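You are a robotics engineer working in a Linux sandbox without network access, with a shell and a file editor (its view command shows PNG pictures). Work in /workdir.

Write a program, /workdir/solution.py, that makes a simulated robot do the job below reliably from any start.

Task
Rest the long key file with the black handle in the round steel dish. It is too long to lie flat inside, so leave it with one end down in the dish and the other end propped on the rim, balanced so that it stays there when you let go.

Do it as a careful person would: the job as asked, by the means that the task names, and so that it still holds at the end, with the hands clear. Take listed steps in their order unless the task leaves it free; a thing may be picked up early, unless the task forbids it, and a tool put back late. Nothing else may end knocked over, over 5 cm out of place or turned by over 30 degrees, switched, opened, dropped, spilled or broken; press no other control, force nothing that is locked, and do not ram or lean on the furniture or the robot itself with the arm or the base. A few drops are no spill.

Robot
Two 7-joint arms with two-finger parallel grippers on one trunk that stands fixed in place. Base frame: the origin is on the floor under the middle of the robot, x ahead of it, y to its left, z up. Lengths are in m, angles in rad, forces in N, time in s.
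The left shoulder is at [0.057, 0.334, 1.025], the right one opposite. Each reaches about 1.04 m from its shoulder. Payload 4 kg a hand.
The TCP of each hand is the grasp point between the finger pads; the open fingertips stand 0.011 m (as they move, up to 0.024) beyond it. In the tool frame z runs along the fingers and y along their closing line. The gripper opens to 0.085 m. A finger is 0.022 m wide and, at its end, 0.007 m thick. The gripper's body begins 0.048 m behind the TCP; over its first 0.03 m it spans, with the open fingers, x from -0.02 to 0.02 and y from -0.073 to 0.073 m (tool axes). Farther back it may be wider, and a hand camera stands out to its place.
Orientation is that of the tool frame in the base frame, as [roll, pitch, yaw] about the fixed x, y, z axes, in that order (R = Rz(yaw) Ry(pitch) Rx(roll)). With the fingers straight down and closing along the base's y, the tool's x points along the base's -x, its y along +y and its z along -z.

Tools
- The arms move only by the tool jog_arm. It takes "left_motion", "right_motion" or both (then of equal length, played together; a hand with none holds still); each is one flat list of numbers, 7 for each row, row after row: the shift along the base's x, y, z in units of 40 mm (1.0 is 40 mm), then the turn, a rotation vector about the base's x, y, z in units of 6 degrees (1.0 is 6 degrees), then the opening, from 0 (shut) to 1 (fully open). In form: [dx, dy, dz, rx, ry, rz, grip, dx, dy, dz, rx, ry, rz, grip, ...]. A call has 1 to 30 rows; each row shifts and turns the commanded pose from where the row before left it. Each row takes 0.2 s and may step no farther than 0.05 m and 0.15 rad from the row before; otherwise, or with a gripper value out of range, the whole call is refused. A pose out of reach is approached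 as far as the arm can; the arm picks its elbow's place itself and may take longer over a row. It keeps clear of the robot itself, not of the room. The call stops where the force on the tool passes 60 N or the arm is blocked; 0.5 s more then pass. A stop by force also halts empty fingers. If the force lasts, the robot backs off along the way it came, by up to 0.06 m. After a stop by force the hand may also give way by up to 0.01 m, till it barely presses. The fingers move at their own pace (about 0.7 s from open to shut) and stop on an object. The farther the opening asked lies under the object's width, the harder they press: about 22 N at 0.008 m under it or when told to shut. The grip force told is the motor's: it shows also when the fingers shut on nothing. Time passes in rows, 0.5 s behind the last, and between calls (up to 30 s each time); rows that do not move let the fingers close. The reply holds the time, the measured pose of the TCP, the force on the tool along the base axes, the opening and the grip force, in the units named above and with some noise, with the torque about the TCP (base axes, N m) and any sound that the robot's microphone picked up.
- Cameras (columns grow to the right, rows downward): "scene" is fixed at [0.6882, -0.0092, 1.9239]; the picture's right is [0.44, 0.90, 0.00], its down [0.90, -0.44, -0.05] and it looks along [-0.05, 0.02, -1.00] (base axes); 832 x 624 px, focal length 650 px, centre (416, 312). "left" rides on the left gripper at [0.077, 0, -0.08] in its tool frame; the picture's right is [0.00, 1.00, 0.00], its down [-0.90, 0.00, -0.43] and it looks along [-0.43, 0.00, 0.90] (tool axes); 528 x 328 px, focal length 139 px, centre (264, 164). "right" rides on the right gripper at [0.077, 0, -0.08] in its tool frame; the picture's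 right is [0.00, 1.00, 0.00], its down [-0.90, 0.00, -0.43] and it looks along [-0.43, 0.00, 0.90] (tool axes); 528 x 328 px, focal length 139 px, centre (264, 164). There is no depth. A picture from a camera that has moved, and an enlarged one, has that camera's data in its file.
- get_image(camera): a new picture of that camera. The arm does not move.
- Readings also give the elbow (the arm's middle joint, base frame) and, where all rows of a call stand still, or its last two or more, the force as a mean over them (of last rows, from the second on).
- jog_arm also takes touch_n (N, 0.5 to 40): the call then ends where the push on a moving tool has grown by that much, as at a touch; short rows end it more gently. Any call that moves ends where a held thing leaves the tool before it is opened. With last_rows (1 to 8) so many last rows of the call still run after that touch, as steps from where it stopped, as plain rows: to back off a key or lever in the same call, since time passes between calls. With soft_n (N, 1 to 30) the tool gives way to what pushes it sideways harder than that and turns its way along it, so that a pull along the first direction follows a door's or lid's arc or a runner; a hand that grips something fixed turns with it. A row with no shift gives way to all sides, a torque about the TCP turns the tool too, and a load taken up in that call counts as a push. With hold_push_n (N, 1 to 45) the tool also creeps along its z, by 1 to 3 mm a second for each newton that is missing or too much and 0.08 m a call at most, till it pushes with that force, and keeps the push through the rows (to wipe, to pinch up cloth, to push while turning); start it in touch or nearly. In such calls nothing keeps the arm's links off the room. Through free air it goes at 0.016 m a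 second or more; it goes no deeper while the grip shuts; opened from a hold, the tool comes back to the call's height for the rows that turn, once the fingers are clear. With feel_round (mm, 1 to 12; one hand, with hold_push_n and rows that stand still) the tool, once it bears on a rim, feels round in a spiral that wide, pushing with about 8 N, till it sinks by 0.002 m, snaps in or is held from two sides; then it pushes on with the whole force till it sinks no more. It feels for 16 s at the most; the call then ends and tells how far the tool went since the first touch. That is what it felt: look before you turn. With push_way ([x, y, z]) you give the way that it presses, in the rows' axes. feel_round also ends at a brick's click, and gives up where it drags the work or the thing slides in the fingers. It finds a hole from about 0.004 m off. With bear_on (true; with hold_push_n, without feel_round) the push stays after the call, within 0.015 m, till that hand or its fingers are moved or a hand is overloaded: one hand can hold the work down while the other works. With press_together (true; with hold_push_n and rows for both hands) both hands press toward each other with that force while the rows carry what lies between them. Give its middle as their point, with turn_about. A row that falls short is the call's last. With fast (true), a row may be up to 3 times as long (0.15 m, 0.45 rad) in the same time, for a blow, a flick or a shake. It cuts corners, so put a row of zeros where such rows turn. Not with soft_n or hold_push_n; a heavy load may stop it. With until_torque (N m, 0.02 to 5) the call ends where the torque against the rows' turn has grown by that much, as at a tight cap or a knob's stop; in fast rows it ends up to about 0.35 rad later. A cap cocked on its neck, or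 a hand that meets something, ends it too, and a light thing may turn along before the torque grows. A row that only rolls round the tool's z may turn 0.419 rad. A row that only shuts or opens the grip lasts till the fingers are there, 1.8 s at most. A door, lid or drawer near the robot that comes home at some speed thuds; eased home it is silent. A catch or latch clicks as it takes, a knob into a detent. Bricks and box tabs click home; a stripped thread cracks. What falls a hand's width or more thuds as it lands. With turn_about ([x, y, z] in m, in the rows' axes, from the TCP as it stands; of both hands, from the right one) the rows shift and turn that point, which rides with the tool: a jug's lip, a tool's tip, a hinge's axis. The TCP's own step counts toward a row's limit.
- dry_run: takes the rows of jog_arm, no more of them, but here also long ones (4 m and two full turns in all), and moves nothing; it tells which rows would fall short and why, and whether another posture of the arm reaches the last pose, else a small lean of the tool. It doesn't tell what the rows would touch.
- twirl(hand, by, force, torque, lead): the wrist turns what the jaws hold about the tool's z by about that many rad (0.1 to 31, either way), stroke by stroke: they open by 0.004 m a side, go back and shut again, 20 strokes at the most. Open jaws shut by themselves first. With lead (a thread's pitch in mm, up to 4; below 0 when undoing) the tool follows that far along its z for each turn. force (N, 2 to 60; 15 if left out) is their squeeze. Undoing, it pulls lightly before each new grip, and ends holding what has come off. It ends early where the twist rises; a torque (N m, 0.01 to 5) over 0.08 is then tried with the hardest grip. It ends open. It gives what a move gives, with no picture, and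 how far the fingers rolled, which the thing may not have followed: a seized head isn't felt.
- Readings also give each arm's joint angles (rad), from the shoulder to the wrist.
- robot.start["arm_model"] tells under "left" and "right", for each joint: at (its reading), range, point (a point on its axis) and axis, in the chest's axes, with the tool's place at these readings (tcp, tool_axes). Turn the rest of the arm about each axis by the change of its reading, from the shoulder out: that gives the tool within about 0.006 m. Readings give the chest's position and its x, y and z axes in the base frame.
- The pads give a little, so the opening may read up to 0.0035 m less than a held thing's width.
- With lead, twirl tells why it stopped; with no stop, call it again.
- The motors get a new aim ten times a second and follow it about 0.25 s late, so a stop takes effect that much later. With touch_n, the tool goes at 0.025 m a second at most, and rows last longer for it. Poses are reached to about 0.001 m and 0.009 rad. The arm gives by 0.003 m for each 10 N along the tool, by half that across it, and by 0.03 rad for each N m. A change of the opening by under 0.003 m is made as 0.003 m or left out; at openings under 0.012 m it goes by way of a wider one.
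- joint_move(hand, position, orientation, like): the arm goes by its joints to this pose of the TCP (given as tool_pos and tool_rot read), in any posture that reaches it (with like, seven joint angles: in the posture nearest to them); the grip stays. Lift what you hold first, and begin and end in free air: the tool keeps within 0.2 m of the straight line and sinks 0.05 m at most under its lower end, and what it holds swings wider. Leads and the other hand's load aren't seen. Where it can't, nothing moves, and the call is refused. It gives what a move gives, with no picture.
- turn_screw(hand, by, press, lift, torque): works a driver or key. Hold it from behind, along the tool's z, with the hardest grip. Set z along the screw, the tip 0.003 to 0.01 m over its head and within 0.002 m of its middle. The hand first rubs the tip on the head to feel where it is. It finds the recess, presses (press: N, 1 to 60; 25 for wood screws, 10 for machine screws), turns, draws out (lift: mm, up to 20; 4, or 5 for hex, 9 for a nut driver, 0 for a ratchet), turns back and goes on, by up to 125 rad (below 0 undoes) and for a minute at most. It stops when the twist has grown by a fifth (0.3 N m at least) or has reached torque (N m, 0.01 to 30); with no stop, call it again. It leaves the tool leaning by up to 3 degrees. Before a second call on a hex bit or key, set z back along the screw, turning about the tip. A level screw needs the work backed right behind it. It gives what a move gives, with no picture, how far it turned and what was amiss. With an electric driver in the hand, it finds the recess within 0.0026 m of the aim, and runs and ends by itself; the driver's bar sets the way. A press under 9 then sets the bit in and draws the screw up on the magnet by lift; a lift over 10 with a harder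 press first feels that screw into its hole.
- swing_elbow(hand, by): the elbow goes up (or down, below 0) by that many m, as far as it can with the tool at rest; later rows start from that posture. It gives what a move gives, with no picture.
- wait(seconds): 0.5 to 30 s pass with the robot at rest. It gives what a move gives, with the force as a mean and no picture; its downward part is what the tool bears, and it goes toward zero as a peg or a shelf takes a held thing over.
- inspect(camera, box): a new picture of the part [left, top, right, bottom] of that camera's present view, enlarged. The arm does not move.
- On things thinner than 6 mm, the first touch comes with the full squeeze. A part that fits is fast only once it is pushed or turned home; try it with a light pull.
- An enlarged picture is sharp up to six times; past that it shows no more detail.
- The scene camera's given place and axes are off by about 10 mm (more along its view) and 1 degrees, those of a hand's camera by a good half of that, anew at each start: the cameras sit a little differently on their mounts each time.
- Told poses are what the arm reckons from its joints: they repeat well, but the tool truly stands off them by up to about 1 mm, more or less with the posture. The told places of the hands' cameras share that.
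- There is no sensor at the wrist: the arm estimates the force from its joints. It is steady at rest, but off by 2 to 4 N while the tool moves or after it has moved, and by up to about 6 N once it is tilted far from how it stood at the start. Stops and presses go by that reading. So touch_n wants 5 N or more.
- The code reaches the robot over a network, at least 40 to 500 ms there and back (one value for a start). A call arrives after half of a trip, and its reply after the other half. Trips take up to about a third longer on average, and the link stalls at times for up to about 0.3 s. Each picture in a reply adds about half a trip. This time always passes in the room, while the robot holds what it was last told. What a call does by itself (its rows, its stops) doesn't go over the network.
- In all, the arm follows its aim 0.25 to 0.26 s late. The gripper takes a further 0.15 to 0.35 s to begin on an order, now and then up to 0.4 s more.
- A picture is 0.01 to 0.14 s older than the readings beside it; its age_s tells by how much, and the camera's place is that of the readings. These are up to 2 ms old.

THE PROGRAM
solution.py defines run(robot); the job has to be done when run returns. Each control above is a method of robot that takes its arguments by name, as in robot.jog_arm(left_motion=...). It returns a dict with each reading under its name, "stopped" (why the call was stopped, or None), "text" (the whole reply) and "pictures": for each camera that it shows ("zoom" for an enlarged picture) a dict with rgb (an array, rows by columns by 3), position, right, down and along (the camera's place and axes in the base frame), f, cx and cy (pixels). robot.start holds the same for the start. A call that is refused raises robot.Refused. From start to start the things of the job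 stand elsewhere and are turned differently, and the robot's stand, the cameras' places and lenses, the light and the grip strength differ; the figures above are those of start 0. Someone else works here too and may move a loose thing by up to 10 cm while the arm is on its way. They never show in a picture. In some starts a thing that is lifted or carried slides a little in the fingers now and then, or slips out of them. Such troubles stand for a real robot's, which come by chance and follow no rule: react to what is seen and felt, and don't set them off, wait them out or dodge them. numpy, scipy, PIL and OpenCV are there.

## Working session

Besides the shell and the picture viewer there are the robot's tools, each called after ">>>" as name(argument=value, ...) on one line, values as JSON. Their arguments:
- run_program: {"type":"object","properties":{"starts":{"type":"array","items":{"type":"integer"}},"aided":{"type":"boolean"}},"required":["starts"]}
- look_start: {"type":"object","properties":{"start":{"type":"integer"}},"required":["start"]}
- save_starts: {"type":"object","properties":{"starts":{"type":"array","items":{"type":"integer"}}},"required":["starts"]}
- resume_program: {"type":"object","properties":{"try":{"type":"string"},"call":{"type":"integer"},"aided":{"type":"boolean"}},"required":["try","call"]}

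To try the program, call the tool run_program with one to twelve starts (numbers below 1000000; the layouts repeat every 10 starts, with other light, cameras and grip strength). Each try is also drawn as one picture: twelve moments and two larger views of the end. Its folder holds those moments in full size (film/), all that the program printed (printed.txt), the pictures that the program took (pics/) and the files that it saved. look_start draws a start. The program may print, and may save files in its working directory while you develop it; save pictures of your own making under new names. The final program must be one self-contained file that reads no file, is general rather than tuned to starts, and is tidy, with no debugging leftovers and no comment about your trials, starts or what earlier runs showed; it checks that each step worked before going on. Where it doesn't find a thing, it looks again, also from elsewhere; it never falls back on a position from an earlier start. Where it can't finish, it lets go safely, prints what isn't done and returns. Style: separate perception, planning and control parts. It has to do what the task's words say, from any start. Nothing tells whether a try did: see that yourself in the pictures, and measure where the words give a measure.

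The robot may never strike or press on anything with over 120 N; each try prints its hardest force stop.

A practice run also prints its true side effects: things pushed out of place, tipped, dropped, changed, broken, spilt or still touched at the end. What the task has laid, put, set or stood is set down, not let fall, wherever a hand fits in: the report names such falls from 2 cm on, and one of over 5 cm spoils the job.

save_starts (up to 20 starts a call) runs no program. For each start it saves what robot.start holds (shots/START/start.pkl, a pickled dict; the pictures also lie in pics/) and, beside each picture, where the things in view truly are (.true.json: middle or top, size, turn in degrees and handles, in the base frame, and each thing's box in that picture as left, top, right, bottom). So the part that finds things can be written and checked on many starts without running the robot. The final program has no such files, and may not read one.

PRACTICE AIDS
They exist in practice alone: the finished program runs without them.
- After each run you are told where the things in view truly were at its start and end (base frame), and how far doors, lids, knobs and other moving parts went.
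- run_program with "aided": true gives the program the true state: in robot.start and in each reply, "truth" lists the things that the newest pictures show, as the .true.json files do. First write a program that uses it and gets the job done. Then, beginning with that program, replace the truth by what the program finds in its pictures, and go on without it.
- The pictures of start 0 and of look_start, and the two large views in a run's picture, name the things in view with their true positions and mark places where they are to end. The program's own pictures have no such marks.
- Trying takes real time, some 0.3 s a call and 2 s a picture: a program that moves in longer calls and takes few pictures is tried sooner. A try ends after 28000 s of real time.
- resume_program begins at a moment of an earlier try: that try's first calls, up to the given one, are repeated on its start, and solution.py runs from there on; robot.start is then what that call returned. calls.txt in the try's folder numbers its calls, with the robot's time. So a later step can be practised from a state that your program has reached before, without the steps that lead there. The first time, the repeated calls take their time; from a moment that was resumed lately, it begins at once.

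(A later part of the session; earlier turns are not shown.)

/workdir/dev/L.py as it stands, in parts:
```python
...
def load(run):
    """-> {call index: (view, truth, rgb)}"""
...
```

>>> run_program(starts=[900000,900001,900002,900003,900004,900005,900006,900007,900008,900009,500015,500020])

```text
start 900000: the program ran to its end; ended at 144 s after 56 calls; force stops 0; side effects: none; picture: runs/021_start900000/film.png
truly, at the start (base frame, m): key file middle [0.734, 0.301, 0.857], turned 92.0 degrees; steel parts dish middle [0.846, -0.142, 0.871], turned -50.0 degrees
truly, at the end (base frame, m): key file middle [0.886, -0.111, 0.89], turned 37.0 degrees; steel parts dish middle [0.846, -0.142, 0.871], turned -50.0 degrees
truly, parts that move: main bench cells drawer slides from 0 (shut) to 320 (open) mm: 0 at the start, 0 to 0 on the way, 0 at the end; tweezers arm turns from 0 (shut) to 3 (open) degrees: -0 at the start, -0 to -0 on the way, -0 at the end; practice cylinder plug turns from 0 (shut) to 90 (open) degrees: 0 at the start, 0 to 0 on the way, 0 at the end; rekey set button slides from 0 (shut) to 3 (open) mm: -0 at the start, -0 to -0 on the way, -0 at the end; main bench picks drawer slides from 0 (shut) to 320 (open) mm: 0 at the start, 0 to 0 on the way, 0 at the end; ignition plug turns from 0 (shut) to 90 (open) degrees: 0 at the start, 0 to 0 on the way, 0 at the end
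Done: the file rests with its handle in the dish and its blade on the rim.

start 900001: the program ran to its end; ended at 76 s after 31 calls; force stops 0; side effects: none; picture: runs/021_start900001/film.png
truly, at the start (base frame, m): key file middle [0.624, 0.425, 0.857], turned 103.0 degrees; steel parts dish middle [0.739, 0.002, 0.871], turned 5.0 degrees
truly, at the end (base frame, m): key file middle [0.789, 0.009, 0.89], turned 7.0 degrees; steel parts dish middle [0.739, 0.002, 0.871], turned 5.0 degrees
truly, parts that move: main bench cells drawer slides from 0 (shut) to 320 (open) mm: 0 at the start, 0 to 0 on the way, 0 at the end; tweezers arm turns from 0 (shut) to 3 (open) degrees: -0 at the start, -0 to -0 on the way, -0 at the end; main bench car blanks drawer slides from 0 (shut) to 320 (open) mm: 0 at the start, 0 to 0 on the way, 0 at the end; main bench picks drawer slides from 0 (shut) to 320 (open) mm: 0 at the start, 0 to 0 on the way, 0 at the end
Done: the file rests with its handle in the dish and its blade on the rim.

start 900002: the program ran to its end; ended at 76 s after 31 calls; force stops 0; side effects: none; picture: runs/021_start900002/film.png
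truly, at the start (base frame, m): key file middle [0.661, 0.113, 0.857], turned 6.0 degrees; steel parts dish middle [0.705, -0.307, 0.871], turned 49.0 degrees; pinning tweezers middle [0.837, 0.599, 0.853], turned -86.0 degrees
truly, at the end (base frame, m): key file middle [0.757, -0.301, 0.89], turned 8.0 degrees; steel parts dish middle [0.705, -0.307, 0.871], turned 49.0 degrees
truly, parts that move: main bench cells drawer slides from 0 (shut) to 320 (open) mm: 0 at the start, 0 to 0 on the way, 0 at the end; main bench picks drawer slides from 0 (shut) to 320 (open) mm: 0 at the start, 0 to 0 on the way, 0 at the end
Done: the file rests with its handle in the dish and its blade on the rim.

start 900003: the program ran to its end; ended at 75 s after 31 calls; force stops 0; side effects: none; picture: runs/021_start900003/film.png
truly, at the start (base frame, m): key file middle [0.63, 0.253, 0.857], turned 107.0 degrees; steel parts dish middle [0.672, -0.127, 0.871], turned 110.0 degrees; door key middle [0.698, 0.169, 0.851], turned -90.0 degrees; plug follower middle [0.688, 0.03, 0.856], turned -84.0 degrees; door key middle [0.738, 0.279, 0.851], turned -98.0 degrees; tension wrench middle [0.755, 0.042, 0.853], turned -94.0 degrees
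truly, at the end (base frame, m): key file middle [0.722, -0.133, 0.89], turned -7.0 degrees; steel parts dish middle [0.672, -0.127, 0.871], turned 110.0 degrees
truly, parts that move: main bench cells drawer slides from 0 (shut) to 320 (open) mm: 0 at the start, 0 to 0 on the way, 0 at the end; main bench picks drawer slides from 0 (shut) to 320 (open) mm: 0 at the start, 0 to 0 on the way, 0 at the end; tweezers arm turns from 0 (shut) to 3 (open) degrees: -0 at the start, -0 to -0 on the way, -0 at the end; rekey set button slides from 0 (shut) to 3 (open) mm: -0 at the start, -0 to -0 on the way, -0 at the end
Done: the file rests with its handle in the dish and its blade on the rim.

start 900004: the program ran to its end; ended at 143 s after 56 calls; force stops 0; side effects: none; picture: runs/021_start900004/film.png
truly, at the start (base frame, m): key file middle [0.651, 0.282, 0.857], turned -156.0 degrees; steel parts dish middle [0.76, -0.211, 0.871], turned -2.0 degrees; main bench picks drawer middle [0.727, -0.156, 0.74], slid to 0.0 (shut 0.0, open 0.32)
truly, at the end (base frame, m): key file middle [0.78, -0.164, 0.89], turned 68.0 degrees; steel parts dish middle [0.76, -0.211, 0.871], turned -2.0 degrees
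truly, parts that move: main bench picks drawer slides from 0 (shut) to 320 (open) mm: 0 at the start, 0 to 0 on the way, 0 at the end; main bench cells drawer slides from 0 (shut) to 320 (open) mm: 0 at the start, 0 to 0 on the way, 0 at the end; tweezers arm turns from 0 (shut) to 3 (open) degrees: -0 at the start, -0 to -0 on the way, -0 at the end; main bench car blanks drawer slides from 0 (shut) to 320 (open) mm: 0 at the start, 0 to 0 on the way, 0 at the end
Done: the file rests with its handle in the dish and its blade on the rim.

start 900005: the program ran to its end; ended at 83 s after 32 calls; force stops 0; side effects: none; picture: runs/021_start900005/film.png
truly, at the start (base frame, m): key file middle [0.712, 0.287, 0.857], turned 38.0 degrees; steel parts dish middle [0.708, -0.33, 0.871], turned -167.0 degrees
truly, at the end (base frame, m): key file middle [0.748, -0.3, 0.89], turned 38.0 degrees; steel parts dish middle [0.708, -0.33, 0.871], turned -167.0 degrees
truly, parts that move: main bench cells drawer slides from 0 (shut) to 320 (open) mm: 0 at the start, 0 to 0 on the way, 0 at the end; main bench picks drawer slides from 0 (shut) to 320 (open) mm: 0 at the start, 0 to 0 on the way, 0 at the end; tweezers arm turns from 0 (shut) to 3 (open) degrees: -0 at the start, -0 to -0 on the way, -0 at the end
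Done: the file rests with its handle in the dish and its blade on the rim.

start 900006: the program ran to its end; ended at 92 s after 31 calls; force stops 0; side effects: none; picture: runs/021_start900006/film.png
truly, at the start (base frame, m): key file middle [0.668, 0.022, 0.857], turned -69.0 degrees; steel parts dish middle [0.631, -0.349, 0.871], turned 152.0 degrees
truly, at the end (base frame, m): key file middle [0.671, -0.38, 0.89], turned -38.0 degrees; steel parts dish middle [0.631, -0.349, 0.871], turned 152.0 degrees
truly, parts that move: main bench cells drawer slides from 0 (shut) to 320 (open) mm: 0 at the start, 0 to 0 on the way, 0 at the end; main bench picks drawer slides from 0 (shut) to 320 (open) mm: 0 at the start, 0 to 0 on the way, 0 at the end
Done: the file rests with its handle in the dish and its blade on the rim.

start 900007: the program ran to its end; ended at 125 s after 56 calls; force stops 0; side effects: none; picture: runs/021_start900007/film.png
truly, at the start (base frame, m): key file middle [0.748, 0.219, 0.857], turned 178.0 degrees; steel parts dish middle [0.85, -0.178, 0.871], turned -130.0 degrees
truly, at the end (base frame, m): key file middle [0.885, -0.142, 0.89], turned 45.0 degrees; steel parts dish middle [0.85, -0.178, 0.871], turned -130.0 degrees
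truly, parts that move: main bench cells drawer slides from 0 (shut) to 320 (open) mm: 0 at the start, 0 to 0 on the way, 0 at the end; tweezers arm turns from 0 (shut) to 3 (open) degrees: -0 at the start, -0 to -0 on the way, -0 at the end; main bench picks drawer slides from 0 (shut) to 320 (open) mm: 0 at the start, 0 to 0 on the way, 0 at the end; ignition plug turns from 0 (shut) to 90 (open) degrees: 0 at the start, 0 to 0 on the way, 0 at the end
Done: the file rests with its handle in the dish and its blade on the rim.

start 900008: the program ran to its end; ended at 78 s after 32 calls; force stops 0; side effects: none; picture: runs/021_start900008/film.png
truly, at the start (base frame, m): key file middle [0.559, 0.116, 0.857], turned 102.0 degrees; steel parts dish middle [0.776, -0.148, 0.871], turned 26.0 degrees; door key middle [0.769, 0.169, 0.851], turned -90.0 degrees; plug follower middle [0.759, 0.03, 0.856], turned -84.0 degrees
truly, at the end (base frame, m): key file middle [0.808, -0.108, 0.89], turned 52.0 degrees; steel parts dish middle [0.776, -0.148, 0.871], turned 26.0 degrees
truly, parts that move: main bench picks drawer slides from 0 (shut) to 320 (open) mm: 0 at the start, 0 to 0 on the way, 0 at the end; main bench cells drawer slides from 0 (shut) to 320 (open) mm: 0 at the start, 0 to 0 on the way, 0 at the end
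Done: the file rests with its handle in the dish and its blade on the rim.

start 900009: the program ran to its end; ended at 74 s after 31 calls; force stops 0; side effects: none; picture: runs/021_start900009/film.png
truly, at the start (base frame, m): key file middle [0.723, 0.175, 0.857], turned 42.0 degrees; steel parts dish middle [0.691, -0.142, 0.871], turned -62.0 degrees
truly, at the end (base frame, m): key file middle [0.741, -0.142, 0.89], turned 0.0 degrees; steel parts dish middle [0.691, -0.142, 0.871], turned -62.0 degrees
truly, parts that move: main bench cells drawer slides from 0 (shut) to 320 (open) mm: 0 at the start, 0 to 0 on the way, 0 at the end; main bench picks drawer slides from 0 (shut) to 320 (open) mm: 0 at the start, 0 to 0 on the way, 0 at the end
Done: the file rests with its handle in the dish and its blade on the rim.

start 500015: the program ran to its end; ended at 131 s after 56 calls; force stops 0; side effects: none; picture: runs/021_start500015/film.png
truly, at the start (base frame, m): key file middle [0.712, 0.287, 0.857], turned 38.0 degrees; steel parts dish middle [0.708, -0.33, 0.871], turned -167.0 degrees
truly, at the end (base frame, m): key file middle [0.758, -0.318, 0.89], turned 15.0 degrees; steel parts dish middle [0.708, -0.33, 0.871], turned -167.0 degrees
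truly, parts that move: main bench cells drawer slides from 0 (shut) to 320 (open) mm: 0 at the start, 0 to 0 on the way, 0 at the end; main bench picks drawer slides from 0 (shut) to 320 (open) mm: 0 at the start, 0 to 0 on the way, 0 at the end
Done: the file rests with its handle in the dish and its blade on the rim.

start 500020: the program ran to its end; ended at 148 s after 54 calls; force stops 0; side effects: none; picture: runs/021_start500020/film.png
truly, at the start (base frame, m): key file middle [0.734, 0.301, 0.857], turned 92.0 degrees; steel parts dish middle [0.846, -0.142, 0.871], turned -50.0 degrees; main bench picks drawer middle [0.677, -0.156, 0.74], slid to 0.0 (shut 0.0, open 0.32)
truly, at the end (base frame, m): key file middle [0.886, -0.11, 0.89], turned 37.0 degrees; steel parts dish middle [0.846, -0.142, 0.871], turned -50.0 degrees
truly, parts that move: main bench picks drawer slides from 0 (shut) to 320 (open) mm: 0 at the start, 0 to 0 on the way, 0 at the end; main bench cells drawer slides from 0 (shut) to 320 (open) mm: 0 at the start, 0 to 0 on the way, 0 at the end; rekeyable cylinder plug turns from 0 (shut) to 90 (open) degrees: 0 at the start, 0 to 0 on the way, 0 at the end; rekey set button slides from 0 (shut) to 3 (open) mm: -0 at the start, -0 to -0 on the way, -0 at the end; practice cylinder plug turns from 0 (shut) to 90 (open) degrees: 0 at the start, 0 to 0 on the way, 0 at the end; ignition plug turns from 0 (shut) to 90 (open) degrees: 0 at the start, 0 to 0 on the way, 0 at the end
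Done: the file rests with its handle in the dish and its blade on the rim.
```

```bash
cd /workdir && cmp solution.py runs/021_start500020/solution.py && cmp solution.py runs/019_start31410/solution.py && cmp solution.py dev/P.py && echo same; cat runs/0{19,20,21}_*/printed.txt | sort | uniq -c; python - <<'E'
import glob,json,numpy as np,cv2
D=[(.846,-.142),(.739,.002),(.705,-.307),(.672,-.127),(.76,-.211),(.708,-.33),(.631,-.349),(.85,-.178),(.776,-.148),(.691,-.142)]
T=[]
for r in sorted(glob.glob('runs/019_*')+glob.glob('runs/02[01]_*')):
    n=int(r.split('start')[1]);p=sorted(glob.glob(r+'/pics/*_scene.png'))[-1];j=json.load(open(p[:-3]+'json'))
    d=np.array([*D[n%10],.88])-j['position'];z=d@j['along'];c=(j['cx']+j['f']*(d@j['right'])/z,j['cy']+j['f']*(d@j['down'])/z);s=int(.38*j['f']/z)
    t=cv2.resize(cv2.getRectSubPix(cv2.imread(p),(s,s),c),(200,200),interpolation=cv2.INTER_CUBIC);cv2.putText(t,str(n),(3,14),0,.5,(255,255,255),1);T.append(t)
cv2.imwrite('tmp/final_ends.png',np.vstack([np.hstack(T[i:i+6]) for i in range(0,36,6)]))
E
```

```text
same
     36 Done: the file rests with its handle in the dish and its blade on the rim.
```

View /workdir/tmp/final_ends.png

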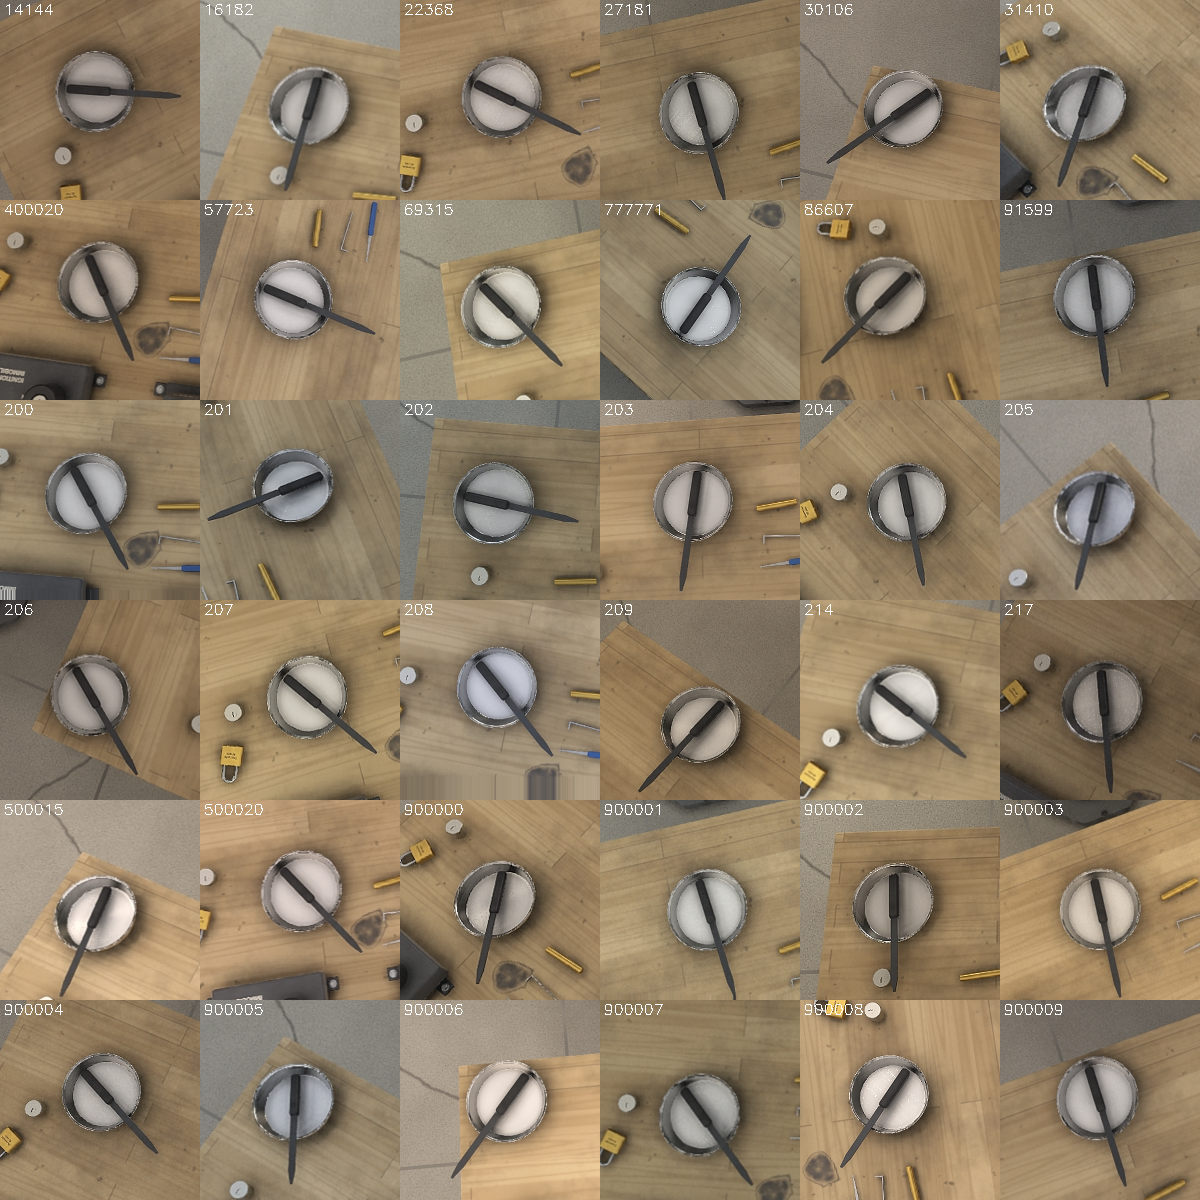

